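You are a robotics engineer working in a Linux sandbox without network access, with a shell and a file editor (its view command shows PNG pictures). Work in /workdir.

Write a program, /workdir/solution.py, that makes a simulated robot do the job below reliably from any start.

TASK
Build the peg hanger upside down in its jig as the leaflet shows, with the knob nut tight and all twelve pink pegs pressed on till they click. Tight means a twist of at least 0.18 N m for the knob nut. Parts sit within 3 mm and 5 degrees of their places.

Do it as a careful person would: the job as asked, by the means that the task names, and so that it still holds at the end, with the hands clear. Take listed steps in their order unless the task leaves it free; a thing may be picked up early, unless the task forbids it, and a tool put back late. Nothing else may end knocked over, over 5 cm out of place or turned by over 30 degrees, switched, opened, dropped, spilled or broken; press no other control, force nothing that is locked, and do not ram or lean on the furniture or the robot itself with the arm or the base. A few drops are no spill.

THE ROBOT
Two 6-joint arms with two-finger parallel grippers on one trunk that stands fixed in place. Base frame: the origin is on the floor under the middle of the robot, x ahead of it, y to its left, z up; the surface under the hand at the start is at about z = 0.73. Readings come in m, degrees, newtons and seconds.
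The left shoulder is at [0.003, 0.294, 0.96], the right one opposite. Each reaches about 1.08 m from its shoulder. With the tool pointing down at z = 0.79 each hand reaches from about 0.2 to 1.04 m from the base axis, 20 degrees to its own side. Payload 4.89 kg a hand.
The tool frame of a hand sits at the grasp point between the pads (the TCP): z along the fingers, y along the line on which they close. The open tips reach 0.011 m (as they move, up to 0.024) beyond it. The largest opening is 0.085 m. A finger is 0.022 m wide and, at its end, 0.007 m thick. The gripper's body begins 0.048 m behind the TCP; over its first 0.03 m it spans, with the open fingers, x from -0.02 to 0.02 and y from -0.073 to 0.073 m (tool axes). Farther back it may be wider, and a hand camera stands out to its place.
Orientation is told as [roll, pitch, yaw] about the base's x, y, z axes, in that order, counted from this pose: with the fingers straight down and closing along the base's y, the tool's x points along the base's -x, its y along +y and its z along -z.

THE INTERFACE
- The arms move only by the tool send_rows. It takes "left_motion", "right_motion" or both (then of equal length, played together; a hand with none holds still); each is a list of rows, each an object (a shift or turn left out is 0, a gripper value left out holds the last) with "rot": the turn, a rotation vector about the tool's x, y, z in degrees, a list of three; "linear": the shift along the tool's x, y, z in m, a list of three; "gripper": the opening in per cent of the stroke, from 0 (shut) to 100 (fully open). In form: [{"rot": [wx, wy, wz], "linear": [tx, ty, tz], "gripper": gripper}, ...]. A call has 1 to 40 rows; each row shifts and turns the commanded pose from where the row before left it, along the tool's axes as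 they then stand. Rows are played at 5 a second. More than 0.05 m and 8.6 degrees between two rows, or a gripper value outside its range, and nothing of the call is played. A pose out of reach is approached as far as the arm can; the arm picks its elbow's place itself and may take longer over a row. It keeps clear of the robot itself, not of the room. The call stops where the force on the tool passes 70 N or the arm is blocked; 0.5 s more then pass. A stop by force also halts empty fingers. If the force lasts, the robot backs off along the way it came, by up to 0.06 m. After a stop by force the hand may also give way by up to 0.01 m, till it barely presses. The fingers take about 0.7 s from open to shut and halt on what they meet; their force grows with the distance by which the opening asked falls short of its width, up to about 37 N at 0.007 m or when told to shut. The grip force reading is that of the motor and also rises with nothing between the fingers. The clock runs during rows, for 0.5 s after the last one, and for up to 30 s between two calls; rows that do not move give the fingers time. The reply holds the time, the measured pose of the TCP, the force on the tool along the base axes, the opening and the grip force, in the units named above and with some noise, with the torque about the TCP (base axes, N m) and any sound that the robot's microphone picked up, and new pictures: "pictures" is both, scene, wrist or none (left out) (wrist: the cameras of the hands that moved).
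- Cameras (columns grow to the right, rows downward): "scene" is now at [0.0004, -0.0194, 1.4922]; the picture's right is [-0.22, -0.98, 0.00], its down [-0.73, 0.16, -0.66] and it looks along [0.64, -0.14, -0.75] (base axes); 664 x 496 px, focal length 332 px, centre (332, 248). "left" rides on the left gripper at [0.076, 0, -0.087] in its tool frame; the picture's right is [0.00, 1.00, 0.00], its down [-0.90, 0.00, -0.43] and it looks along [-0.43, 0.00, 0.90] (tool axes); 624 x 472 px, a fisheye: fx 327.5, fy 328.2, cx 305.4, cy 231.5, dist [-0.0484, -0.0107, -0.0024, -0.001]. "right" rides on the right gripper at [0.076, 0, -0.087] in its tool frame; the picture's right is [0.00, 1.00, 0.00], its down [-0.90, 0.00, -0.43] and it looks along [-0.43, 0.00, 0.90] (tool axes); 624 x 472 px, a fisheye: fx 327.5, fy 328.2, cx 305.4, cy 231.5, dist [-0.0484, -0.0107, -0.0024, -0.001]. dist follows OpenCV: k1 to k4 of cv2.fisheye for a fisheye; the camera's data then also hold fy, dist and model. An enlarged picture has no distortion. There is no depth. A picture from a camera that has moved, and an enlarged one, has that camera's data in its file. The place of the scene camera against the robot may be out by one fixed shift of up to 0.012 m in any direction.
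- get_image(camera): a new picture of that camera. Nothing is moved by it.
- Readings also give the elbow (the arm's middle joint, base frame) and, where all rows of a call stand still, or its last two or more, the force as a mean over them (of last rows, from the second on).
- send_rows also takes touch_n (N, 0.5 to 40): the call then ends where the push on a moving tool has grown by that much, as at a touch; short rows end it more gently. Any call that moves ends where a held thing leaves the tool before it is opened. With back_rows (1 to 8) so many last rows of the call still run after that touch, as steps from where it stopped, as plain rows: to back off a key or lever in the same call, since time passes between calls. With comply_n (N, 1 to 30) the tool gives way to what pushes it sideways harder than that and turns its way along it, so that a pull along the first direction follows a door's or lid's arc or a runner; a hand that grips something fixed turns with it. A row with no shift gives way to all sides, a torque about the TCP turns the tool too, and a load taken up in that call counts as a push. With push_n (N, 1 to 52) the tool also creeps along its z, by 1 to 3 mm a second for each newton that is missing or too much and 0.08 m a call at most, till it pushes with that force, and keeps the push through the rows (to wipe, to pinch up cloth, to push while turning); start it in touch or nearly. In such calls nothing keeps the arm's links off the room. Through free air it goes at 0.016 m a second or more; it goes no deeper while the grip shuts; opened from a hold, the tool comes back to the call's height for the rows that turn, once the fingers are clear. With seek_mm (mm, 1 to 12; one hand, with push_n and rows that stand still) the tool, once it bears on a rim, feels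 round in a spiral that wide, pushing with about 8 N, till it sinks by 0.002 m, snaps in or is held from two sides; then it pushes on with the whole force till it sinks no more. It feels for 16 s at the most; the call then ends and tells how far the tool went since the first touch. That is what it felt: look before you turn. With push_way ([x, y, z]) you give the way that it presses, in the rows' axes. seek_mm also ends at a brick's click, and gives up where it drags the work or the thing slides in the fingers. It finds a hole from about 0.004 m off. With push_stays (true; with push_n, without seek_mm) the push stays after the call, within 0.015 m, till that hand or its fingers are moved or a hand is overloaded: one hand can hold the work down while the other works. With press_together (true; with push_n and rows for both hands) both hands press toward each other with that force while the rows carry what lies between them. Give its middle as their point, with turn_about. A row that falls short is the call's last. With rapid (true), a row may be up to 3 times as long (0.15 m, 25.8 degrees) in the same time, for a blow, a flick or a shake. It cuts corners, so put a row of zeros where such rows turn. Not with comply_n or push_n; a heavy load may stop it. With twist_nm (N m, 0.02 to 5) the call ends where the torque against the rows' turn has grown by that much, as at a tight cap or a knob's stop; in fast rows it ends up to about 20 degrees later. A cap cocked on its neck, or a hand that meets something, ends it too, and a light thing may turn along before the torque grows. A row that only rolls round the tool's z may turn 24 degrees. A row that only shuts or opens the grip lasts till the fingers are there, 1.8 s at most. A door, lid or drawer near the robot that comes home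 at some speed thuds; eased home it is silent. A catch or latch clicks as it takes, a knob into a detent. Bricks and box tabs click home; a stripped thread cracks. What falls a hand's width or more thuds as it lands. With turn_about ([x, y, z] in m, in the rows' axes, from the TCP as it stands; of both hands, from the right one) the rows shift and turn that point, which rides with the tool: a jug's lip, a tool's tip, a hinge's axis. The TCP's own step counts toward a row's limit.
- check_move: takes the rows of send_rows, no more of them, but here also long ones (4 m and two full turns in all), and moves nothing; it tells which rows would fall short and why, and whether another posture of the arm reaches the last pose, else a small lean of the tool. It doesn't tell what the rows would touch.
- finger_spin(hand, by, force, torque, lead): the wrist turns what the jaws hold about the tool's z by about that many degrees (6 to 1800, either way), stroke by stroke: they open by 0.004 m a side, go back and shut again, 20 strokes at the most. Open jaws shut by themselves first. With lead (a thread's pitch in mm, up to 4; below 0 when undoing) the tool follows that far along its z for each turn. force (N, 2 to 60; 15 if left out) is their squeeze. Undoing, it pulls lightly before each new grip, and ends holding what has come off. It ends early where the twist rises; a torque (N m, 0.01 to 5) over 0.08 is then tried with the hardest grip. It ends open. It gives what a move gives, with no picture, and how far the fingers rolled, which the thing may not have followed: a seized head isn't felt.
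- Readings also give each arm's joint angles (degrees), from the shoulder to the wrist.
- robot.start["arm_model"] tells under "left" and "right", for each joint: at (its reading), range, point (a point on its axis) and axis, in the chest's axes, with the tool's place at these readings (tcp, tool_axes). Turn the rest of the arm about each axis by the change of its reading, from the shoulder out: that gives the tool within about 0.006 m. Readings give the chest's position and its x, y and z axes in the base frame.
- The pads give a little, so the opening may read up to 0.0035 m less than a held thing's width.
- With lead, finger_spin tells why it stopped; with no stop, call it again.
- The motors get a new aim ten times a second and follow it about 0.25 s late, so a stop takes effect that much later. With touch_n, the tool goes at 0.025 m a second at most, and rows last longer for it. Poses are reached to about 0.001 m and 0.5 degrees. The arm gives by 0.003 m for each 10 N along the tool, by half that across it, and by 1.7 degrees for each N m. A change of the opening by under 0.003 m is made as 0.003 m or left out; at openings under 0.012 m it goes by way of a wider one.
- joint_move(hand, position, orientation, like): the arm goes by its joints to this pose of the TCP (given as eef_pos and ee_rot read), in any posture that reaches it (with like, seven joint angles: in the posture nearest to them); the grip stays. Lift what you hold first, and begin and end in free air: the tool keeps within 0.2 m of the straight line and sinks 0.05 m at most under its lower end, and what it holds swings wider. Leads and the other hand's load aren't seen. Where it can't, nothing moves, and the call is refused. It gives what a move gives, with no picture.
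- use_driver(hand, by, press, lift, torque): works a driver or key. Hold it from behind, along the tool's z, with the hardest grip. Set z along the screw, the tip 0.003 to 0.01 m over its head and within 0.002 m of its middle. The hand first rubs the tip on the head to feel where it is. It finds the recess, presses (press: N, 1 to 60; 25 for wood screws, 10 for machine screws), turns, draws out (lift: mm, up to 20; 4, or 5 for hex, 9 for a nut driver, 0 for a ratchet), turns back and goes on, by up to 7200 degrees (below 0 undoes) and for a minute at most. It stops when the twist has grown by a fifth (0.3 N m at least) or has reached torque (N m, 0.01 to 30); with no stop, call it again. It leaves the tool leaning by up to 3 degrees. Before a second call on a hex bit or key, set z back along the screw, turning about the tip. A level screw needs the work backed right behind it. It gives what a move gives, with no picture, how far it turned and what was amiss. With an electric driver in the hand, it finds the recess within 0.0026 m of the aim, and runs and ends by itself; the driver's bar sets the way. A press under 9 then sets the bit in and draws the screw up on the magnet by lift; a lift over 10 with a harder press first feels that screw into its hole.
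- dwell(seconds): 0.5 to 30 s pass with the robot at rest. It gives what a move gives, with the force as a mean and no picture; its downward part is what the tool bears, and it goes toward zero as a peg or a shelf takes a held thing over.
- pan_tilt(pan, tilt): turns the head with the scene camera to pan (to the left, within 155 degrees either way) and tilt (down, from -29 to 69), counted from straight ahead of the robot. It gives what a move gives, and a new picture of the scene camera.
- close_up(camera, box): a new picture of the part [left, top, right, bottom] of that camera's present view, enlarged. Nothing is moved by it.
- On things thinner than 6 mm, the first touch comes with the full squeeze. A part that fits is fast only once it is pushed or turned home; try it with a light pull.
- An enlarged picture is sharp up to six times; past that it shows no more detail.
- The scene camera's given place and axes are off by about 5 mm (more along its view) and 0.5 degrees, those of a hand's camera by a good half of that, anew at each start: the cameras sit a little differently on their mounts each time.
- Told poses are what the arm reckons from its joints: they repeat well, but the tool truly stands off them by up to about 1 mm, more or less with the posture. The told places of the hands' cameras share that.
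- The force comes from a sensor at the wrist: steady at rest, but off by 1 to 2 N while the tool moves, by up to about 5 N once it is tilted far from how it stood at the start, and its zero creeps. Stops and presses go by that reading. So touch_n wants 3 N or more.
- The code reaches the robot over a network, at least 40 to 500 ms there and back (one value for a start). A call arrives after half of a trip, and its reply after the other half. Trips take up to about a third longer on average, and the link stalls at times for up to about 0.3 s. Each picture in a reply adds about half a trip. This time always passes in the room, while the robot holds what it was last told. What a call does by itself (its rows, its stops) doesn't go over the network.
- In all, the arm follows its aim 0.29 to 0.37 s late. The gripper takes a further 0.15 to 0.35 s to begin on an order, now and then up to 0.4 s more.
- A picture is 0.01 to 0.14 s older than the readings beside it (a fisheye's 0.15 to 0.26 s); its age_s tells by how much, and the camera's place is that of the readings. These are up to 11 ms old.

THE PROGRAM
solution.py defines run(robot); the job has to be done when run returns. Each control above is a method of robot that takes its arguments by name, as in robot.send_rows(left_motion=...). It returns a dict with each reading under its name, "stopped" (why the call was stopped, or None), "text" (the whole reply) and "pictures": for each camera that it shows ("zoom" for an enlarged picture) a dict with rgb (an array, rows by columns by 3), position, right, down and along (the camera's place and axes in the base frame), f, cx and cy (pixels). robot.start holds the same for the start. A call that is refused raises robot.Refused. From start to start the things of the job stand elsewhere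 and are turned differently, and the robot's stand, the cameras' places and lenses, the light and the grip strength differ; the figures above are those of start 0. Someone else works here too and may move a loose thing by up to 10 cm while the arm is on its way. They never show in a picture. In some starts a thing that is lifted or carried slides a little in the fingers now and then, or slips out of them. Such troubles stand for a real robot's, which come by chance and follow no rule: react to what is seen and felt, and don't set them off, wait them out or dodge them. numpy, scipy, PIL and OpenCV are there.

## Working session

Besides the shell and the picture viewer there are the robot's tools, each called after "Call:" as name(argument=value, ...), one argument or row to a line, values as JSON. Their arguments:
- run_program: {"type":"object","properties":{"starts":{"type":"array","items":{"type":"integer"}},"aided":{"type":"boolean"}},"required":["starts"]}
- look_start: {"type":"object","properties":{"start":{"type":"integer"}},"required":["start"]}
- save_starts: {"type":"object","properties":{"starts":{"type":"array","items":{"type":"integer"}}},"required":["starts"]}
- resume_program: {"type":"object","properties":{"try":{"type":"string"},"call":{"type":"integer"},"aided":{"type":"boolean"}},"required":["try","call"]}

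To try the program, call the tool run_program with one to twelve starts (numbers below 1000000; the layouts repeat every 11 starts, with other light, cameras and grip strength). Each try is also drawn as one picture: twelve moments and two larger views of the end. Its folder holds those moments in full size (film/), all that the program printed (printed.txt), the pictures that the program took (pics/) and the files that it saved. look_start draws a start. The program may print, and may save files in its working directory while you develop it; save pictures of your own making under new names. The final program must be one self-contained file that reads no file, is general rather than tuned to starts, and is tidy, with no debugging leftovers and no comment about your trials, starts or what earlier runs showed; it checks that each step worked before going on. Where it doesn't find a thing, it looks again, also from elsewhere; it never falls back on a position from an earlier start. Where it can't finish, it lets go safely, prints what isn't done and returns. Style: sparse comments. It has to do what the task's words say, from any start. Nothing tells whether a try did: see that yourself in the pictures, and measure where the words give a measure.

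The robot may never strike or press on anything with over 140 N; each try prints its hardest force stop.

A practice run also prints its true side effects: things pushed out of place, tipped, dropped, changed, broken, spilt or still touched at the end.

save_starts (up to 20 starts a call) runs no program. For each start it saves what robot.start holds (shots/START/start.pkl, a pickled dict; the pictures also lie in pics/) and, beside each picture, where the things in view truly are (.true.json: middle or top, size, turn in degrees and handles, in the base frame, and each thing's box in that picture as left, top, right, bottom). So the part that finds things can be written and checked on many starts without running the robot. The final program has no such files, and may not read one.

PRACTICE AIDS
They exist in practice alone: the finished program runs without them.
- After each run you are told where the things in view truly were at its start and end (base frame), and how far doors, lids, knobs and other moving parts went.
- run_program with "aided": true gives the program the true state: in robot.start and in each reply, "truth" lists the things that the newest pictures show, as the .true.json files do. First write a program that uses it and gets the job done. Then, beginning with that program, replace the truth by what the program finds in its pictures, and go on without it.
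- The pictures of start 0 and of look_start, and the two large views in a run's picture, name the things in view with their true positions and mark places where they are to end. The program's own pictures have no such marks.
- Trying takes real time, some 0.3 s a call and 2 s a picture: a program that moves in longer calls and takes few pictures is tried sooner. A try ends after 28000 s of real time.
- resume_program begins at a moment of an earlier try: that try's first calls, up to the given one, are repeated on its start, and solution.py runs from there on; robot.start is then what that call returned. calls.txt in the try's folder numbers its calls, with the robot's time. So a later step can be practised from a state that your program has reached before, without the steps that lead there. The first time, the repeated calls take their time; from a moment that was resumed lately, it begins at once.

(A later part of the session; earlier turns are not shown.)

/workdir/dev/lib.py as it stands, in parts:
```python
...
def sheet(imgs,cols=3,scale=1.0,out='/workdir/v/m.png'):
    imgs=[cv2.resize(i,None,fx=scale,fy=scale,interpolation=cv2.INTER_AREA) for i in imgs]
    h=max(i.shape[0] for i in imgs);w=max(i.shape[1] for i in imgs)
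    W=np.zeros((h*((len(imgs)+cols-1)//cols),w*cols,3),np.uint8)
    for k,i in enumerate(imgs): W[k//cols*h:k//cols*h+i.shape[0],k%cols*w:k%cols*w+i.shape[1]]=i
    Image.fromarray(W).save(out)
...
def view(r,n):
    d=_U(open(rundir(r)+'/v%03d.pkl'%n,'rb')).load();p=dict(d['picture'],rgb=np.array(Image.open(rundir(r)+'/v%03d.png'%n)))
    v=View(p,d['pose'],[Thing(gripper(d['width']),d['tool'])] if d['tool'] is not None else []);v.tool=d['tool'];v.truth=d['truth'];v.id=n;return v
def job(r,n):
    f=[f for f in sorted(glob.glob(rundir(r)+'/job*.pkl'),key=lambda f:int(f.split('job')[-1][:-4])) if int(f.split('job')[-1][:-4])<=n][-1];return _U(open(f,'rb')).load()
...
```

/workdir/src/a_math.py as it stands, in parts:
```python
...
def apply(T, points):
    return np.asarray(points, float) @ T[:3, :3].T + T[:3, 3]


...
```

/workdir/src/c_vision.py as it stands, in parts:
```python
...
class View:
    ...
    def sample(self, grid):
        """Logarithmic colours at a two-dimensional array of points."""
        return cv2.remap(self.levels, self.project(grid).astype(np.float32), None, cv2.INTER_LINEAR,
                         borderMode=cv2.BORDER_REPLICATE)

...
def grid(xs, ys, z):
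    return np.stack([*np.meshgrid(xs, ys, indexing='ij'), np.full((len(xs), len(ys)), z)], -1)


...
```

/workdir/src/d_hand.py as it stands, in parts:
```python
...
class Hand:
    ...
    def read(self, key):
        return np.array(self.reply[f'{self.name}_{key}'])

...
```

View /workdir/runs/015_start6/film.png

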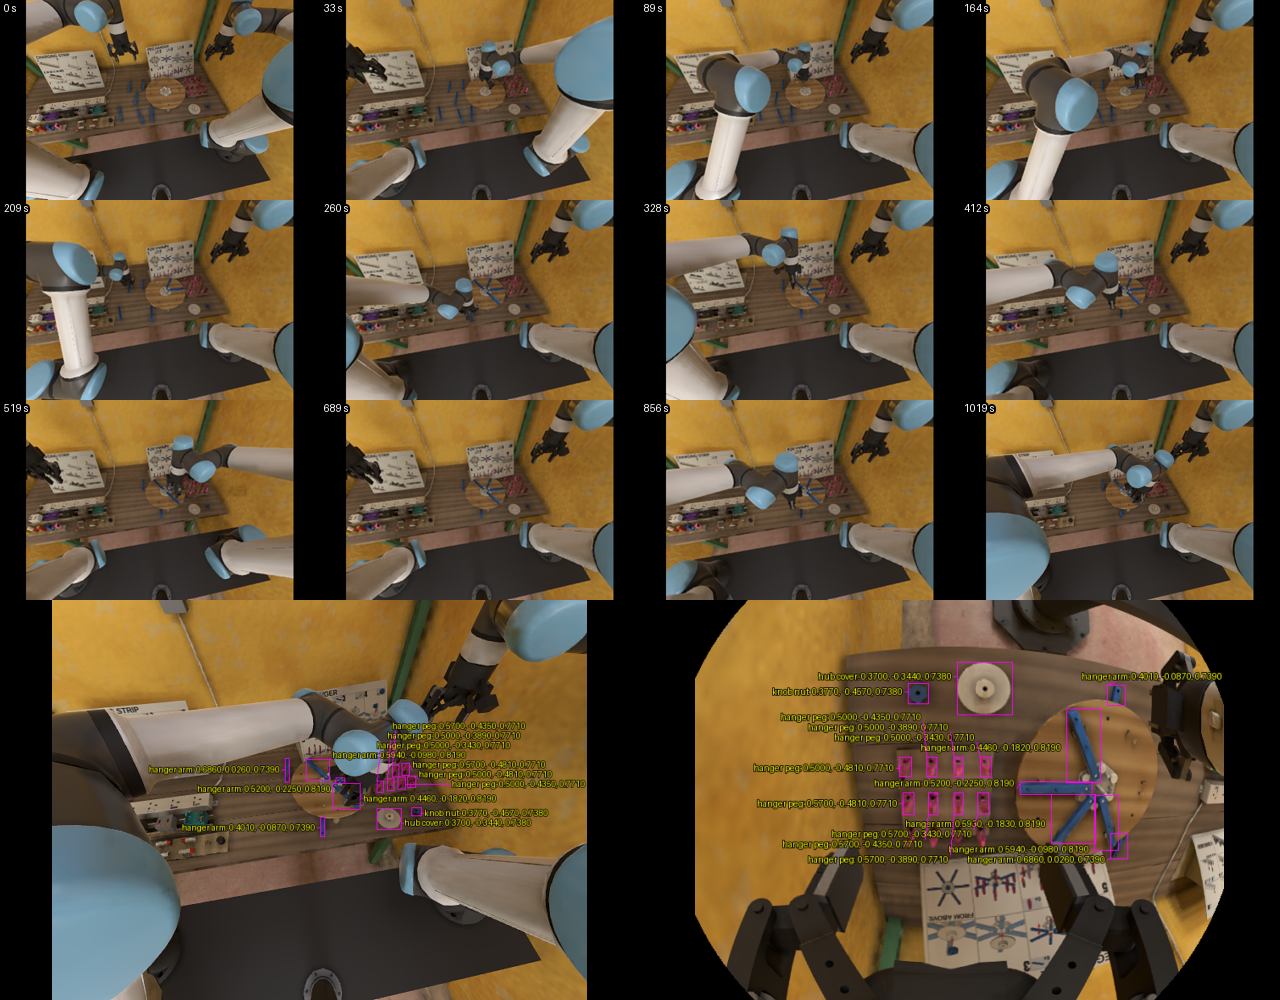

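```bash
cd /workdir && cat > /tmp/t.py <<'EOF'
exec(open('/workdir/dev/lib.py').read())
ims=[]
for r in ('15.1','15.2','15.3','15.4','15.6','15.7'):
    j=job(r,60)
    for n in (37,):
        v=view(r,n)
        g=apply(j.frame,grid(np.arange(0.42,-0.30,-0.0012),np.arange(0.5,-0.3,-0.0012),0))
        im=np.clip(np.exp(v.sample(g))-12,0,255).astype(np.uint8)
        for x in np.arange(-0.2,0.41,0.1): cv2.line(im,(0,int((0.42-x)/.0012)),(700,int((0.42-x)/.0012)),(0,255,0) if abs(x)<.01 else (120,120,120),1)
        for y in np.arange(-0.2,0.5,0.1): cv2.line(im,(int((0.5-y)/.0012),0),(int((0.5-y)/.0012),700),(0,255,0) if abs(y)<.01 else (120,120,120),1)
        ims.append(im)
sheet(ims,3)
EOF
python3 /tmp/t.py
```

```text
(no output)
```

View /workdir/v/m.png

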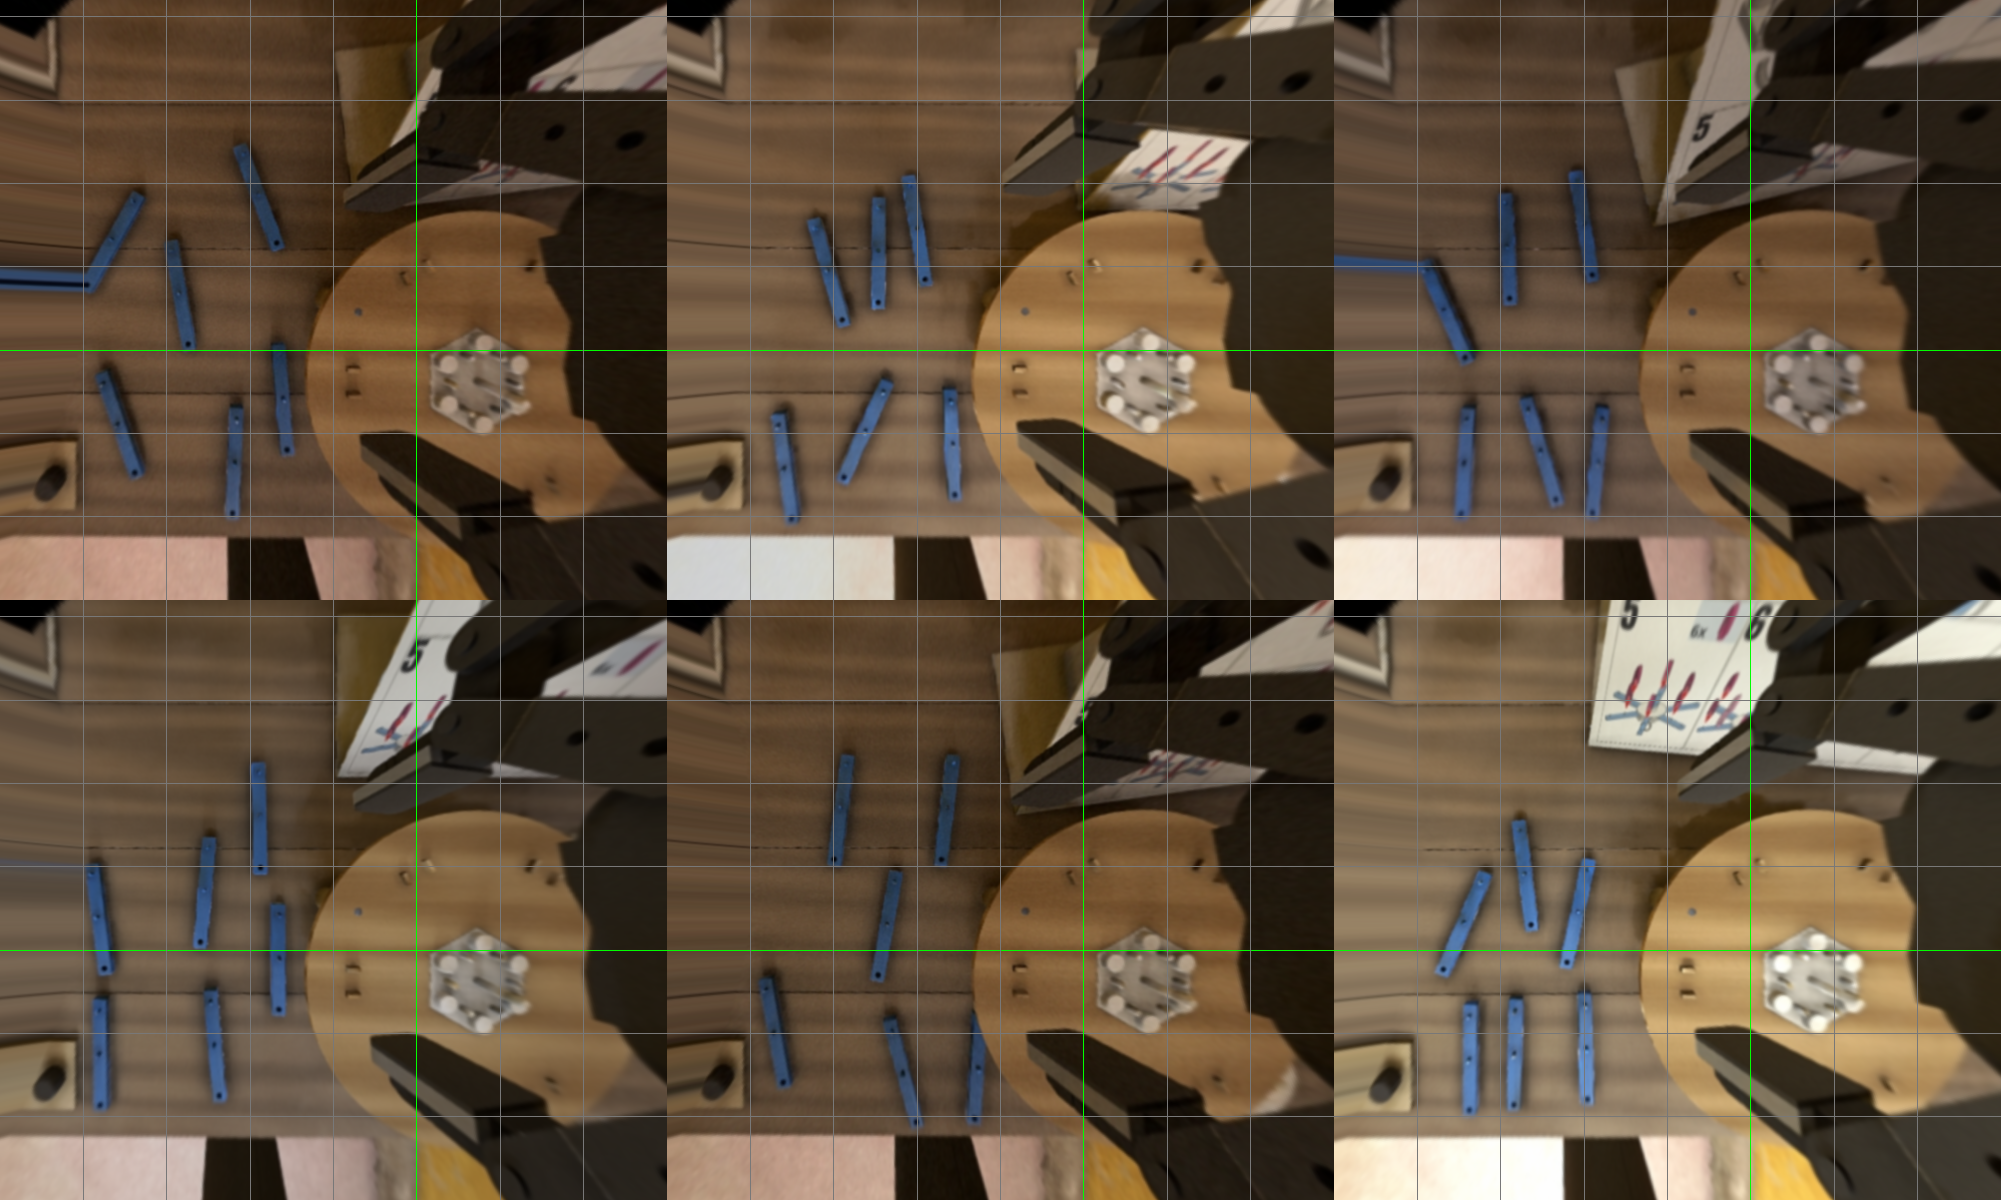

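```bash
cd /workdir && wc -l src/*.py dev/*.py && cat src/a_math.py src/b_shapes.py
```

```text
   101 src/a_math.py
   205 src/b_shapes.py
   248 src/c_vision.py
   133 src/d_hand.py
   246 src/e_bench.py
   447 src/f_job.py
    80 dev/base.py
    53 dev/cal1.py
    28 dev/cal2.py
   203 dev/core.py
    37 dev/e1.py
    16 dev/e10.py
    19 dev/e2.py
    19 dev/e3.py
    31 dev/e4.py
    13 dev/e5.py
    24 dev/e6.py
    36 dev/e7.py
    30 dev/e8.py
    29 dev/e9.py
     8 dev/ed.py
    30 dev/geo.py
    33 dev/kin.py
    16 dev/lg.py
    40 dev/lib.py
    26 dev/log.py
    13 dev/mont.py
    19 dev/ortho.py
     8 dev/t.py
     8 dev/t1.py
    22 dev/t2.py
    16 dev/t3.py
    21 dev/t4.py
    15 dev/t5.py
     9 dev/t6.py
   105 dev/z_dev.py
  2387 total
"""Builds the peg hanger in its jig: six arms, the cover, the knob nut, the inner pegs, the outer pegs."""
from contextlib import suppress
from functools import cached_property, lru_cache
from itertools import islice, product

import cv2
import numpy as np
from scipy import ndimage
from scipy.optimize import least_squares
from scipy.spatial import ConvexHull
from scipy.spatial.transform import Rotation

MM = 0.001
X, Y, Z = np.eye(3)
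DOWN = np.diag([-1.0, 1.0, -1.0, 1.0])


class Setback(Exception):
    """A step did not work; it may be tried again."""


class Stuck(Exception):
    """The job cannot be finished."""


# Poses are 4 x 4 matrices, lengths metres, angles degrees.

def shift(x, y=None, z=None):
    T = np.eye(4)
    T[:3, 3] = x if y is None else (x, y, z)
    return T


def turn(axis, degrees=1.0):
    T = np.eye(4)
    T[:3, :3] = cv2.Rodrigues(np.radians(np.asarray(axis, float) * degrees))[0]
    return T


def raised(T, height):
    return shift(0, 0, height) @ T


def inv(T):
    return np.linalg.inv(T)


def apply(T, points):
    return np.asarray(points, float) @ T[:3, :3].T + T[:3, 3]


def norm(v):
    return np.linalg.norm(v, axis=-1)


def unit(v):
    return v / np.maximum(norm(v), 1e-12)[..., None]


def rotvec(T):
    return Rotation.from_matrix(T[:3, :3]).as_rotvec(degrees=True)


def wrap(angle, period=360.0):
    return (angle + period / 2) % period - period / 2


def bearing(v):
    return np.degrees(np.arctan2(v[1], v[0]))


def heading(angle):
    return turn(Z, angle)[:3, 0]


def angle_between(a, b):
    return np.degrees(np.arccos(np.clip(unit(a) @ unit(b), -1, 1)))


def swing(a, b):
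    """The rotation vector of the least turn from direction a to direction b."""
    return unit(np.cross(a, b)) * angle_between(a, b)


def tilt(T):
    return angle_between(T[:3, 2], Z)


def upright(place, yaw=0.0):
    return shift(place) @ turn(Z, yaw)


def tool_pose(place, yaw=0.0, lean=(0, 0, 0)):
    return shift(place) @ turn(lean) @ turn(Z, yaw) @ DOWN


def lean_and_yaw(T):
    lean = swing(-Z, T[:3, 2])
    return lean, bearing(-(turn(-lean) @ T)[:, 0])


# Shapes are given in millimetres.

class Solid:
    """The convex hull of some points."""

    def __init__(self, points):
        self.hull = ConvexHull(np.asarray(points, float) * MM)
        self.corners = self.hull.points[self.hull.vertices]
        self.planes = np.unique(self.hull.equations.round(7), axis=0)
        self.low, self.high = self.corners.min(0), self.corners.max(0)

    def heights(self, points):
        return points @ self.planes[:, :3].T + self.planes[:, 3]

    def touches(self, points, margin):
        near = points[((points > self.low - margin) & (points < self.high + margin)).all(1)]
        return bool((self.heights(near) < margin).all(1).any())

    def hides(self, points, eye, margin, start=0.0):
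        here, there = self.heights(points) - margin, self.heights(eye) - margin
        crossing = here / (here - there + 1e-15)
        enter = np.where(there < here, crossing, start).max(1, initial=start)
        return (enter < np.where(there >= here, crossing, 1).min(1, initial=1)) & (there > 0).any()

    def skin(self, spacing):
        points = [self.corners]
        for a, b, c in self.hull.points[self.hull.simplices]:
            count = int(1.5 * max(norm(a - b), norm(b - c), norm(c - a)) / spacing) + 1
            i, j = np.triu_indices(count + 1)
            points.append(a + (np.outer(j - i, b - a) + np.outer(i, c - a)) / count)
        points = np.vstack(points)
        return points[np.unique(np.round(points / spacing), axis=0, return_index=True)[1]]

    def edges(self):
        """Samples of the edges: point, direction and the normals of the two faces."""
        normals = self.hull.equations[:, :3]
        for i, neighbours in enumerate(self.hull.neighbors):
            for j in neighbours[(neighbours > i) & (normals[neighbours] @ normals[i] < 0.9999)]:
                a, b = self.hull.points[np.intersect1d(self.hull.simplices[i], self.hull.simplices[j])]
                count = max(1, round(norm(b - a) / (1.5 * MM)))
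                for s in (np.arange(count) + 0.5) / count:
                    yield a + s * (b - a), unit(b - a), normals[i], normals[j]


def lathe(*profile, x=0, y=0, sides=24):
    return Solid([heading(360 * k / sides) * radius + (x, y, z) for radius, z in profile for k in range(sides)])


def loft(*profile):
    return Solid([corner for x, y, z in profile for corner in product((-x, x), (-y, y), [z])])


def box(xs, ys, zs):
    return Solid(list(product(xs, ys, zs)))


def rim(radius, x, z, normal):
    return [((heading(a) * radius + (x, 0, z)) * MM, heading(a + 90), normal, normal) for a in range(0, 360, 12)]


class Shape:
    def __init__(self, *solids, rims=(), colour=None):
        self.solids, self.rims, self.colour = solids, rims, colour
        self.corners = np.vstack([solid.corners for solid in solids])
        self.centre = (self.corners.min(0) + self.corners.max(0)) / 2
        self.radius = norm(self.corners - self.centre).max()

    @cached_property
    def skin(self):
        return np.vstack([solid.skin(np.clip(norm(solid.high - solid.low) / 9, 5 * MM, 10 * MM))
                          for solid in self.solids])

    @cached_property
    def edges(self):
        return np.array([edge for solid in self.solids for edge in solid.edges()] + list(self.rims)).swapaxes(0, 1)

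    def seen_edges(self, eye):
        """Points of the edges seen from the eye, their outward normals, and which lie on the outline."""
        points, along, first, second = self.edges
        facing = [((eye - points) * normal).sum(1) > 0 for normal in (first, second)]
        flatness = (first * second).sum(1)
        outline = facing[0] != facing[1]
        seen = np.flatnonzero(outline | (facing[0] & ((flatness < 0.6) | (flatness == 1))))
        for solid in self.solids:
            seen = seen[~solid.hides(points[seen], eye, -0.05 * MM)]
            outline[seen] &= ~solid.hides(points[seen], eye, -0.05 * MM, start=-1)
        normals = unit(np.cross(along[seen], eye - points[seen]))
        normals *= np.where((normals * (first + second)[seen]).sum(1) < 0, -1, 1)[:, None]
        return points[seen], normals, outline[seen]


class Kind(Shape):
    """A kind of part. Its origin is the middle of its underside.

    holds: grip points, each with the closing direction, the width and a cost
    depth: how far the finger tips reach past a grip point
    rests: turns that lay it on its other sides
    topples: turns from which it falls upright
    period: the turn about z after which it looks the same
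    entry: how far it slides onto its pin
    ledge: the height that the finger tips stay above
    """

    def __init__(self, name, *solids, holds, depth, rests, period, entry, topples=(), ledge=1.3, **looks):
        super().__init__(*solids, **looks)
        self.name, self.period = name, period
        self.depth, self.entry, self.ledge = depth * MM, entry * MM, ledge * MM
        self.holds = [(np.multiply(point, MM), way, width * MM, cost) for point, way, width, cost in holds]
        self.rests, self.topples = [np.eye(4), *map(turn, rests)], list(map(turn, topples))


ARM = Kind('arm', loft((63.8, 6.8, 0), (65, 8, 1.2), (65, 8, 10.8), (63.8, 6.8, 12)),
           *(lathe((2.5, 12), (2.5, 16.5), (1.5, 18), x=x, sides=12) for x in (3, 53)),
           rims=rim(3.4, -57, 12, Z) + rim(3.4, -57, 0, -Z), colour='blue',
           holds=[((x, 0, 5), Y, 16, abs(x) / 2) for x in (0, -18, 18, -36, 36, -54, 54)]
           + [((x, y, 6), Z, 12, abs(x) / 2) for x in (-15, 22, -40) for y in (-6, 6)]
           + [((-15, 0, 6), unit(Y + side * Z), 18, 40) for side in (1, -1)],
           depth=4, rests=[90 * X, -90 * X, 132 * X, -132 * X], topples=[40 * X, -40 * X], period=360, entry=11)
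COVER = Kind('cover', lathe((46, 0), (46, 3.5), sides=72), lathe((16, 3.5), (16, 17), sides=36),
             rims=rim(4.5, 0, 17, Z) + rim(4.5, 0, 0, -Z), colour='white',
             holds=[(10 * Z, heading(way), 31, 0) for way in range(0, 180, 15)],
             depth=5, rests=[180 * X], period=0, entry=29, ledge=5.5)
NUT = Kind('knob nut', lathe((16.8, 4), (16.8, 16), sides=6), lathe((12, 0), (12, 4)),
           rims=rim(4.2, 0, 16, Z) + rim(4.2, 0, 0, -Z), colour='blue',
           holds=[(z * Z, heading(way), 30.5, z) for way in (30, 90, 150) for z in (7, 12)]
           + [(z * Z, heading(way), 33.5, z + 12) for way in (0, 60, 120) for z in (7, 12)],
           depth=5, rests=[90 * X, 180 * X], period=60, entry=4.5)
PEG = Kind('peg', loft((8, 6, 9.5), (8, 6, 28), (7.6, 6, 36), (6.3, 6, 48), (5, 6, 55), (2.9, 6, 62)),
           lathe((7, 0), (7, 7), (4.5, 11)), colour='pink',
           rims=rim(2.8, 0, 0, -Z) + [(np.array([0, y, 62]) * MM, Y, Z, Z) for y in range(-4, 5)],
           holds=[(36 * Z, Y, 12, 0), (48 * Z, Y, 12, 10), (24 * Z, X, 16, 25), (34 * Z, X, 16, 30)],
           depth=18, rests=[90 * X, 90 * Y], period=180, entry=6)
HUB = Shape(Solid([heading(a) * 48.5 + z * Z for a in range(30, 360, 60) for z in (0, -0.05)]), colour='white')

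JIG_HEIGHT, JIG_RADIUS, WORK_REACH = 0.08, 0.156, 0.43
DISC = Shape(lathe((156, -11), (156, 0), sides=48))
FITTINGS = Shape(lathe((44, 0), (44, 7), (31, 11), sides=12), lathe((4, 0), (4, 41), sides=8))
GUIDES = Shape(box((108, 120), (8.5, 14), (0, 10)), box((108, 120), (-14, -8.5), (0, 10)))
LEGS = Shape(*(lathe((12, 0), (12, 70), x=x, y=y, sides=8) for x, y, _ in (128 * heading(a) for a in (60, 180, 300))))
STUD = Shape(lathe((2.5, 0), (2.5, 6), sides=8))
TOP = Shape(box((-300, 700), (-1500, 1500), (-100, 0)))
WALL = Shape(box((-1000, 700), (-200, 0), (-100, 1500)))
KEEP_OUT = Shape(Solid([(x, y, z) for x, z in ((165, 0), (280, 280), (500, 280), (500, 0)) for y in (-270, 180)]),
                 Solid([(x, y, z) for y, z in ((410, 0), (480, 110), (900, 110), (900, 0)) for x in (-300, 500)]))


def tip_reach(opening):
    return np.sqrt(0.0575 ** 2 - (opening / 2 - 0.0055) ** 2) - 0.033


def gripper(opening):
    return gripper_shape(round(opening / MM))


@lru_cache(None)
def gripper_shape(millimetres):
    half, tip = millimetres / 2, tip_reach(millimetres * MM) / MM
    pad = [(x, y, z) for x, z in ((8.5, 0), (11, -2.5), (11, -37.5)) for y in (0, 7.5)]
    back = [(7.5, 7, -5), (7.5, 13, -6), (14, 31, -49), (14, 27, -56), (14, 2, -50), (11, 1, -38)]
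    links = [(20, half + 3, tip - 42), (20, half + 13, tip - 42), (14, half + 31, tip - 50),
             (14, 63 + half / 5, -62 - half / 2), (20, 38, -90), (20, 8, -78)]
    finger = [np.add(pad, (0, half, tip)), np.add(back, (0, half, tip)), np.array(links)]
    return Shape(*(Solid(np.vstack([piece * (1, side, 1), piece * (-1, side, 1)]))
                   for piece in finger for side in (1, -1)),
                 loft((16, 14, -48), (21, 42, -80), (21, 42, -100)), lathe((39, -87), (42, -200), sides=12),
                 Solid([(x, y, z) for x, z in ((60, -94), (90, -80), (104, -108), (30, -145), (30, -115))
                        for y in (-22, 22)]),
                 box((-57, -28), (-21, 21), (-125, -73)))


class Thing:
    def __init__(self, shape, pose):
        self.shape, self.pose = shape, pose

    @property
    def centre(self):
        return apply(self.pose, self.shape.centre)

    @property
    def skin(self):
        return apply(self.pose, self.shape.skin)

    def local(self, points):
        return (points - self.pose[:3, 3]) @ self.pose[:3, :3]

    def touches(self, points, margin):
        local = self.local(points)
        return any(solid.touches(local, margin) for solid in self.shape.solids)


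def collides(points, things, margin):
    low, high = points.min(0), points.max(0)
    return any(norm(np.clip(thing.centre, low, high) - thing.centre) < thing.shape.radius + margin
               and thing.touches(points, margin) for thing in things)


def hidden(points, eye, things, margin=0.7 * MM):
    result, rays = np.zeros(len(points), bool), unit(points - eye)
    for thing in things:
        near = norm(np.cross(rays, thing.centre - eye)) < thing.shape.radius + margin
        for solid in thing.shape.solids if near.any() else ():
            result[near] |= solid.hides(thing.local(points[near]), thing.local(eye), margin, start=0.015)
    return result
```

```bash
cd /workdir && cat src/c_vision.py src/d_hand.py
```

```text
# Seeing

TINTS = {'blue': (-1, 0, 1), 'pink': (1, -2, 1), 'white': (0, 0, 1)}


class View:
    """A picture, the pose of its camera (x right, y down, z along) and the gripper that shows in it."""

    def __init__(self, picture, pose=None, blockers=()):
        self.rgb, self.blockers = picture['rgb'], list(blockers)
        self.size = np.array(self.rgb.shape[1::-1])
        self.focal = np.array([picture['f'], picture.get('fy', picture['f'])])
        self.centre = np.array([picture['cx'], picture['cy']]) - 0.5
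        self.dist = picture.get('dist')
        if pose is None:
            pose = shift(picture['position'])
            axes = np.array([picture['right'], picture['down'], picture['along']]).T
            pose[:3, :3] = Rotation.from_matrix(axes).as_matrix()
        self.pose, self.eye = pose, pose[:3, 3]

    @cached_property
    def levels(self):
        return np.log(cv2.GaussianBlur(self.rgb.astype(np.float32), (0, 0), 0.8) + 12)

    def bend(self, theta):
        return np.polyval([*self.dist[::-1], 1.0], theta ** 2)

    def project(self, points):
        c = (points - self.eye) @ self.pose[:3, :3]
        if self.dist is None:
            scale = 1 / np.maximum(c[..., 2], 1e-3)
        else:
            r = np.maximum(norm(c[..., :2]), 1e-9)
            theta = np.minimum(np.arctan2(r, c[..., 2]), 1.4)
            scale = theta * self.bend(theta) / r
        return c[..., :2] * scale[..., None] * self.focal + self.centre

    def on_level(self, pixels, z):
        xy = (pixels - self.centre) / self.focal
        if self.dist is not None:
            theta = r = np.maximum(norm(xy), 1e-9)
            for _ in range(10):
                theta = np.minimum(r / self.bend(theta), 1.4)
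            xy = xy * (np.tan(theta) / r)[..., None]
        rays = np.c_[xy, np.ones(len(xy))] @ self.pose[:3, :3].T
        return self.eye + rays * (z - self.eye[2]) / np.minimum(rays[:, 2:], -1e-3)

    def sample(self, grid):
        """Logarithmic colours at a two-dimensional array of points."""
        return cv2.remap(self.levels, self.project(grid).astype(np.float32), None, cv2.INTER_LINEAR,
                         borderMode=cv2.BORDER_REPLICATE)

    def tolerance(self, points):
        return 0.35 * MM + 0.7 * norm(points.mean(0) - self.eye) / self.focal[0]

    def frames(self, points):
        pixels = self.project(points)
        return (((pixels > 2) & (pixels < self.size - 3)).all(-1)
                & (angle_between(points - self.eye, self.pose[:3, 2]) < 57))

    def shows(self, points, things=()):
        return self.frames(points) & ~hidden(points, self.eye, [*self.blockers, *things])


def edges_in(view, shape, pose, things):
    points, normals, outline = shape.seen_edges(apply(inv(pose), view.eye))
    points, normals = apply(pose, points), normals @ pose[:3, :3].T
    keep = view.shows(points, things)
    return points[keep], normals[keep], outline[keep]


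def edge_offsets(view, points, normals, reach, tint=None):
    """How far along each normal the picture has an edge (with a tint: where that ends), and how clear it is."""
    if not len(points):
        return np.zeros(0), np.zeros(0)
    pixel = norm(points.mean(0) - view.eye) / view.focal[0]
    reach = max(reach, 1.5 * pixel)
    steps, blur = np.linspace(-1.5, 1.5, 61), max(reach / 8, 0.5 * pixel)
    slope = ndimage.gaussian_filter1d(view.sample(points[:, None] + normals[:, None] * steps[:, None] * reach),
                                      blur / reach * 20, axis=1, order=1, mode='nearest')
    response = norm(slope) if tint is None else np.maximum(-slope @ tint, 0)
    response *= 2.5 * np.hypot(blur, 1.2 * pixel) / reach * 20
    peaks = response * (response == ndimage.maximum_filter1d(response, 3, axis=1))
    best = np.clip((np.sqrt(peaks) * np.maximum(1 - 0.6 * steps ** 2, 0)).argmax(1), 1, 59)
    before, peak, after = (response[np.arange(len(best)), best + k] for k in (-1, 0, 1))
    fraction = np.clip((after - before) / (2 * (2 * peak - before - after) + 1e-9), -0.5, 0.5)
    return (steps[best] + fraction / 20) * reach, np.clip((peak - 0.06) / 0.3, 0, 1) * (best > 1)


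def fit(shape, pose, views, slack, reach, things=(), axes=np.eye(4), pivot=None):
    """Moves a shape onto its edges in the views; slack is its play in mm and degrees on those axes."""
    basis = np.kron(np.eye(2), axes[:3, :3]) * np.r_[np.multiply(slack[:3], MM), np.radians(slack[3:])]
    total = np.zeros(6)
    stages = [(r * MM, TINTS[shape.colour]) for r in (20, 14, 10, 7, 7, 5, 4, 3, 2) if r * MM <= reach]
    for span, tint in stages + [(r * MM, None) for r in (1.5, 1.2, 0.8, 0.6)]:
        rows, offsets, weights = [], [], []
        centre = apply(pose, shape.centre if pivot is None else pivot)
        for view in views:
            points, normals, outline = edges_in(view, shape, pose, things)
            if tint:
                points, normals = points[outline], normals[outline]
            offset, weight = edge_offsets(view, points, normals, span, tint)
            rows.append(np.c_[normals, np.cross(points - centre, normals)] @ basis)
            offsets.append(offset)
            weights.append(weight)
        rows, offsets, weights = np.vstack(rows), np.concatenate(offsets), np.concatenate(weights)
        step = np.zeros(6)
        for scale in span * np.array([1, 0.5, 0.3, 0.3]):
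            trust = 0.2 * weights / (scale ** 2 + (offsets - rows @ step) ** 2)
            step = np.linalg.solve((rows.T * trust) @ rows + np.eye(6), (rows.T * trust) @ offsets - total)
        total, move = total + step, basis @ step
        pose = shift(centre + move[:3]) @ turn(np.degrees(move[3:])) @ shift(-centre) @ pose
    return pose


def edge_support(shape, pose, views, things=()):
    """The share of the shape's edges that the views bear out; the worst direction of edge counts most."""
    borne, expected = np.zeros(12), np.full(12, 1.0)
    for view in views:
        points, normals, _ = edges_in(view, shape, pose, things)
        if len(points):
            tolerance = view.tolerance(points)
            offsets, weights = edge_offsets(view, points, normals, 1.5 * tolerance)
            support = np.sqrt(weights) * np.exp(-0.5 * (offsets / tolerance) ** 2)
            directions = np.radians(bearing((normals @ view.pose[:3, :2]).T))
            shares = np.cos(directions - np.arange(12)[:, None] * np.pi / 12) ** 2
            order = np.argsort(shares @ support / (shares.sum(1) + 1))
            borne, expected = borne + shares[order] @ support, expected + shares[order].sum(1)
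    return float(np.sqrt(borne[0] / expected[0] * borne.sum() / expected.sum()))


def agreement(shape, pose, views, things=()):
    """From 0 to 1: how well the views show the shape at that pose, by its edges and its colour."""
    coloured = [0.0] * 2
    for view in views:
        points, normals, outline = edges_in(view, shape, pose, things)
        if outline.any():
            across = np.array([[-1], [1]]) * (1.5 * MM + view.tolerance(points))
            tints = view.sample(points[outline, None] + normals[outline, None] * across) @ TINTS[shape.colour]
            coloured.extend(np.clip((tints[:, 0] - tints[:, 1]) / 0.3, -1, 1))
    return float(np.sqrt(edge_support(shape, pose, views, things) * max(np.mean(coloured), 0)))


def best_fit(shape, guesses, views, slack, reach, things=(), judge=agreement, **options):
    poses = [fit(shape, guess, views, slack, reach, things, **options) for guess in guesses]
    return max(((judge(shape, pose, views, things), pose) for pose in poses), key=lambda pair: pair[0])


def grid(xs, ys, z):
    return np.stack([*np.meshgrid(xs, ys, indexing='ij'), np.full((len(xs), len(ys)), z)], -1)


def peaks(score, size, least):
    found = np.argwhere((score == ndimage.maximum_filter(score, size)) & (score > least))
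    return sorted(map(tuple, found), key=lambda cell: -score[cell])


def jig_places(view, level):
    """Places of a pale hub in a round wooden board, the likeliest first."""
    cell = 3 * MM
    points = grid(np.arange(0.1, 1.1, cell), np.arange(-0.8, 0.8, cell), level)
    levels = view.sample(points)
    radius = norm(grid(np.arange(-60, 61), np.arange(-60, 61), 0)) * cell

    def band(image, inner, outer):
        ring = (radius >= inner) & (radius < outer)
        return cv2.filter2D(image, -1, ring / ring.sum())

    pale, warm = levels[..., 2], levels[..., 0] - levels[..., 2]
    board = band(pale, 0.06, 0.14)
    mottle = np.sqrt(np.abs(band(pale ** 2, 0.06, 0.14) - board ** 2))
    score = np.minimum(band(pale, 0, 0.04) - board, 4 * (band(warm, 0.06, 0.15) - band(warm, 0.16, 0.18))) - mottle
    whole = ndimage.minimum_filter(view.frames(points), 61, mode='constant')
    return [points[at] for at in peaks(score * whole, 41, 0.1)[:3]]


def bench_end(view, bench):
    """How far to the right of the jig the bench top ends; infinite where no end is in view."""
    ys = np.arange(0.38, 0.75, 2 * MM)
    points = apply(bench, grid(np.arange(-0.15, 0.25, 5 * MM), -ys, 0))
    slope = ndimage.gaussian_filter1d(view.sample(points), 3, axis=1, order=1) * view.frames(points)[..., None]
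    step = 7.5 * norm(np.median(slope, 0))
    return ys[step.argmax()] if step.max() > 0.2 else np.inf


def solve_mount(mount, hub, sightings):
    """The camera's mount and the hub's pose from pairs of a tool pose and the hub in the camera's frame."""
    def unpack(x):
        return mount @ shift(x[:3] * MM) @ turn(x[3:6]), hub @ upright((x[6] * MM, x[7] * MM, 0), x[8])

    def errors(x):
        camera, place = unpack(x)
        return np.ravel([(unit(apply(inv(tool @ camera) @ place, HUB.corners)) - unit(apply(seen, HUB.corners)))
                         * norm(seen[:3, 3]) / MM for tool, seen in sightings])

    result = least_squares(errors, np.zeros(9), loss='soft_l1', f_scale=0.3)
    return *unpack(result.x), np.sqrt(np.mean(result.fun ** 2)) * MM


def colour_mask(view, colour):
    tint = view.levels @ np.float32(TINTS[colour])
    if colour == 'white':
        return tint > np.median(tint[:len(tint) * 2 // 3]) + 0.55
    return tint > {'blue': 0.15, 'pink': 0.4}[colour]


def silhouettes(view, things):
    mask = np.zeros(view.rgb.shape[:2], np.uint8)
    for thing in things:
        for solid in thing.shape.solids:
            corners = apply(thing.pose, solid.corners)
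            if view.frames(corners).any():
                cv2.fillConvexPoly(mask, cv2.convexHull(view.project(corners).round().astype(np.int32)), 1)
    return cv2.dilate(mask, np.ones((5, 5), np.uint8)) > 0


def blobs(view, colour, known):
    """The pixels of each patch of that colour which the known things do not account for."""
    labels, _ = ndimage.label(colour_mask(view, colour))
    labels[silhouettes(view, known)] = 0
    sizes = np.bincount(labels.ravel())
    return [np.argwhere(labels == k)[:, ::-1] for k in np.flatnonzero(sizes > 60) if k]


def standing_pegs(views, feet, things):
    """Those of a grid of foot points over which a peg's height is pink in every view."""
    score, count = np.ones(feet.shape[:2]), 0
    for view in views:
        pink = np.mean([view.sample(feet + z * MM * Z) @ TINTS['pink'] > 0.3 for z in range(14, 63, 8)], 0)
        shown = view.shows(feet.reshape(-1, 3) + 0.02 * Z, things).reshape(pink.shape)
        score, count = np.where(shown, np.minimum(score, pink), score), count + shown
    score = ndimage.gaussian_filter(score ** 3 * (count > 1), 2)
    return [feet[at] for at in peaks(score, 11, 0.25)]


def laid(kind, rest, place, yaw):
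    """The pose of a part that lies on one of its sides, its length along the yaw, its middle over the place."""
    pose = rest @ shift(-kind.centre)
    corners = apply(pose, kind.corners)
    length, width, _ = np.ptp(corners, axis=0)
    return upright(place, yaw + 90 * (width > length)) @ raised(pose, -corners[:, 2].min())


def ways_to_lie(kind, place, yaw):
    yaws = {0: [0], 60: [0, 30, 90, 120, 180, 270]}.get(kind.period, [0, 180])
    return [laid(kind, rest, place, yaw + extra) for rest in kind.rests for extra in yaws]


# Moving

CAMERA_MOUNT = shift(0.076, 0, -0.087) @ turn(Y, -25.5) @ turn(Z, 90)
WRIST_OFFSET, WRIST_LINK, TOOL_LENGTH, JOINT_ROOM = 0.134, 0.1, 0.242, 0.072


class Hand:
    def __init__(self, robot, name):
        self.robot, self.name, self.reply = robot, name, robot.start
        self.side = 1 if name == 'left' else -1
        self.base = np.add(robot.start['chest position'], robot.start['arm_model'][name]['point'][0])
        self.lens = robot.start['pictures'][name]
        self.mount, self.offset = CAMERA_MOUNT, np.zeros(3)
        self.load, self.load_width, self.sounds = None, 0.0, ''
        self.settle()

    def settle(self):
        self.aim, self.landings = self.pose, 1

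    def read(self, key):
        return np.array(self.reply[f'{self.name}_{key}'])

    @property
    def width(self):
        return float(self.read('width'))

    @property
    def pose(self):
        T = shift(self.read('eef_pos') + self.offset)
        T[:3, :3] = Rotation.from_euler('xyz', self.read('ee_rot'), degrees=True).as_matrix()
        return T @ DOWN

    @property
    def body(self):
        return Thing(gripper(self.width), self.pose)

    def posture(self, T):
        """The arm's pan, the wrist's roll, the places of the wrist's joints, and whether the arm can do that."""
        z = T[:3, 2]
        wrist = T[:3, 3] - TOOL_LENGTH * z - self.base
        pan = np.arctan2(wrist[1], wrist[0]) + self.side * np.arcsin(min(1, WRIST_OFFSET / norm(wrist[:2])))
        across = np.array([-np.sin(pan), np.cos(pan), 0])
        link = unit(np.cross(z, across))
        middle = wrist - WRIST_LINK * link
        end = middle + self.side * WRIST_OFFSET * across
        roll = np.degrees(np.arctan2(link @ T[:3, 1], -link @ T[:3, 0]))
        able = 0.17 < norm(end) < 0.8 and end[0] > 0.1 and abs(roll) < 170 and abs(z @ across) < 0.88
        return np.degrees(pan), roll, self.base + [wrist, middle, end], able

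    def path(self, start, target, step=0.04):
        (lean0, yaw0), (lean1, yaw1) = lean_and_yaw(start), lean_and_yaw(target)
        (pan0, roll0, *_), (pan1, roll1, *_) = self.posture(start), self.posture(target)
        within_range = (pan1 - pan0) - (roll1 - roll0)
        yaw = within_range + wrap(yaw1 - yaw0 - within_range)
        way = target[:3, 3] - start[:3, 3]
        count = max(1, int(np.ceil(max(norm(way) / step, (abs(yaw) + norm(lean1 - lean0)) / 8.3))))
        return [tool_pose(start[:3, 3] + s * way, yaw0 + s * yaw, lean0 + s * (lean1 - lean0))
                for s in np.arange(1, count + 1) / count]

    def call(self, control, **arguments):
        try:
            self.reply = control(**arguments)
        except self.robot.Refused as refusal:
            raise Setback(f'a move was refused: {refusal}') from refusal
        self.sounds += str(self.reply.get('heard', ''))

    def send(self, rows, **options):
        self.call(self.robot.send_rows, **{self.name + '_motion': rows}, **options)
        halted = bool(self.reply['stopped']) or 'out of reach' in self.reply['text']
        if halted or 'push_n' in options:
            self.settle()
        if self.load and ('left the tool' in self.reply['text'] or self.width < 0.5 * self.load_width):
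            kind, self.load = self.load.shape, None
            raise Setback(f'the {kind.name} slipped out of the fingers')
        return not halted

    def follow(self, poses, opening=None, **options):
        """True at the last pose, False at a touch or press that was asked for."""
        while poses:
            batch, poses = poses[:40], poses[40:]
            steps = [inv(a) @ b for a, b in zip([self.aim] + batch, batch)]
            rows = [{'linear': step[:3, 3].tolist(), 'rot': rotvec(step).tolist()} for step in steps]
            if opening is not None:
                rows[0]['gripper'] = 100 * opening / 0.085
            self.aim = batch[-1]
            if not self.send(rows, **options):
                if not options:
                    raise Setback(f'the {self.name} hand did not get through')
                return False
        if not options and norm(self.read('contact_force')) < 4:
            # After a stop the commanded pose is known only roughly; the landings scatter about it.
            error = inv(self.aim) @ self.pose
            self.aim = self.aim @ shift(error[:3, 3] / self.landings) @ turn(rotvec(error) / self.landings)
            self.landings = min(self.landings + 1, 6)
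        return True

    def move(self, *targets, step=0.04, rest=0, **options):
        poses = [self.aim]
        for target in targets:
            poses += self.path(poses[-1], target, step)
        return self.follow(poses[1:] + poses[-1:] * rest, **options)

    def press(self, force, rows, **options):
        self.follow([self.aim] * rows, push_n=force, push_way=(-Z @ self.aim[:3, :3]).tolist(), **options)

    def heard_snap(self):
        return 'snap' in self.sounds or 'click' in self.sounds

    def spin(self, **options):
        self.call(self.robot.finger_spin, hand=self.name, **options)
        self.settle()
        return abs(float(self.reply['fingers rolled']))

    def grip(self, opening):
        self.load = None
        self.send([{'gripper': 100 * min(opening / 0.085, 1)}])

    def look(self):
        picture = self.robot.get_image(camera=self.name)['pictures'][self.name]
        return View(picture, self.pose @ self.mount, [self.body])

    def zoom(self, points, margin=8 * MM):
        return close_up(self.robot, self.name, View(self.lens, self.pose @ self.mount, [self.body]), points, margin)


def close_up(robot, camera, wide, points, margin):
    pixels = wide.project(points[:, None] + margin * np.vstack([np.eye(3), -np.eye(3)])).reshape(-1, 2)
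    low = np.clip(pixels.min(0), 0, wide.size - 21)
    high = np.clip(pixels.max(0), low + 20, wide.size - 1)
    picture = robot.close_up(camera=camera, box=[int(v) for v in (*low, *high)])['pictures']['zoom']
    return View(picture, wide.pose, wide.blockers)
```

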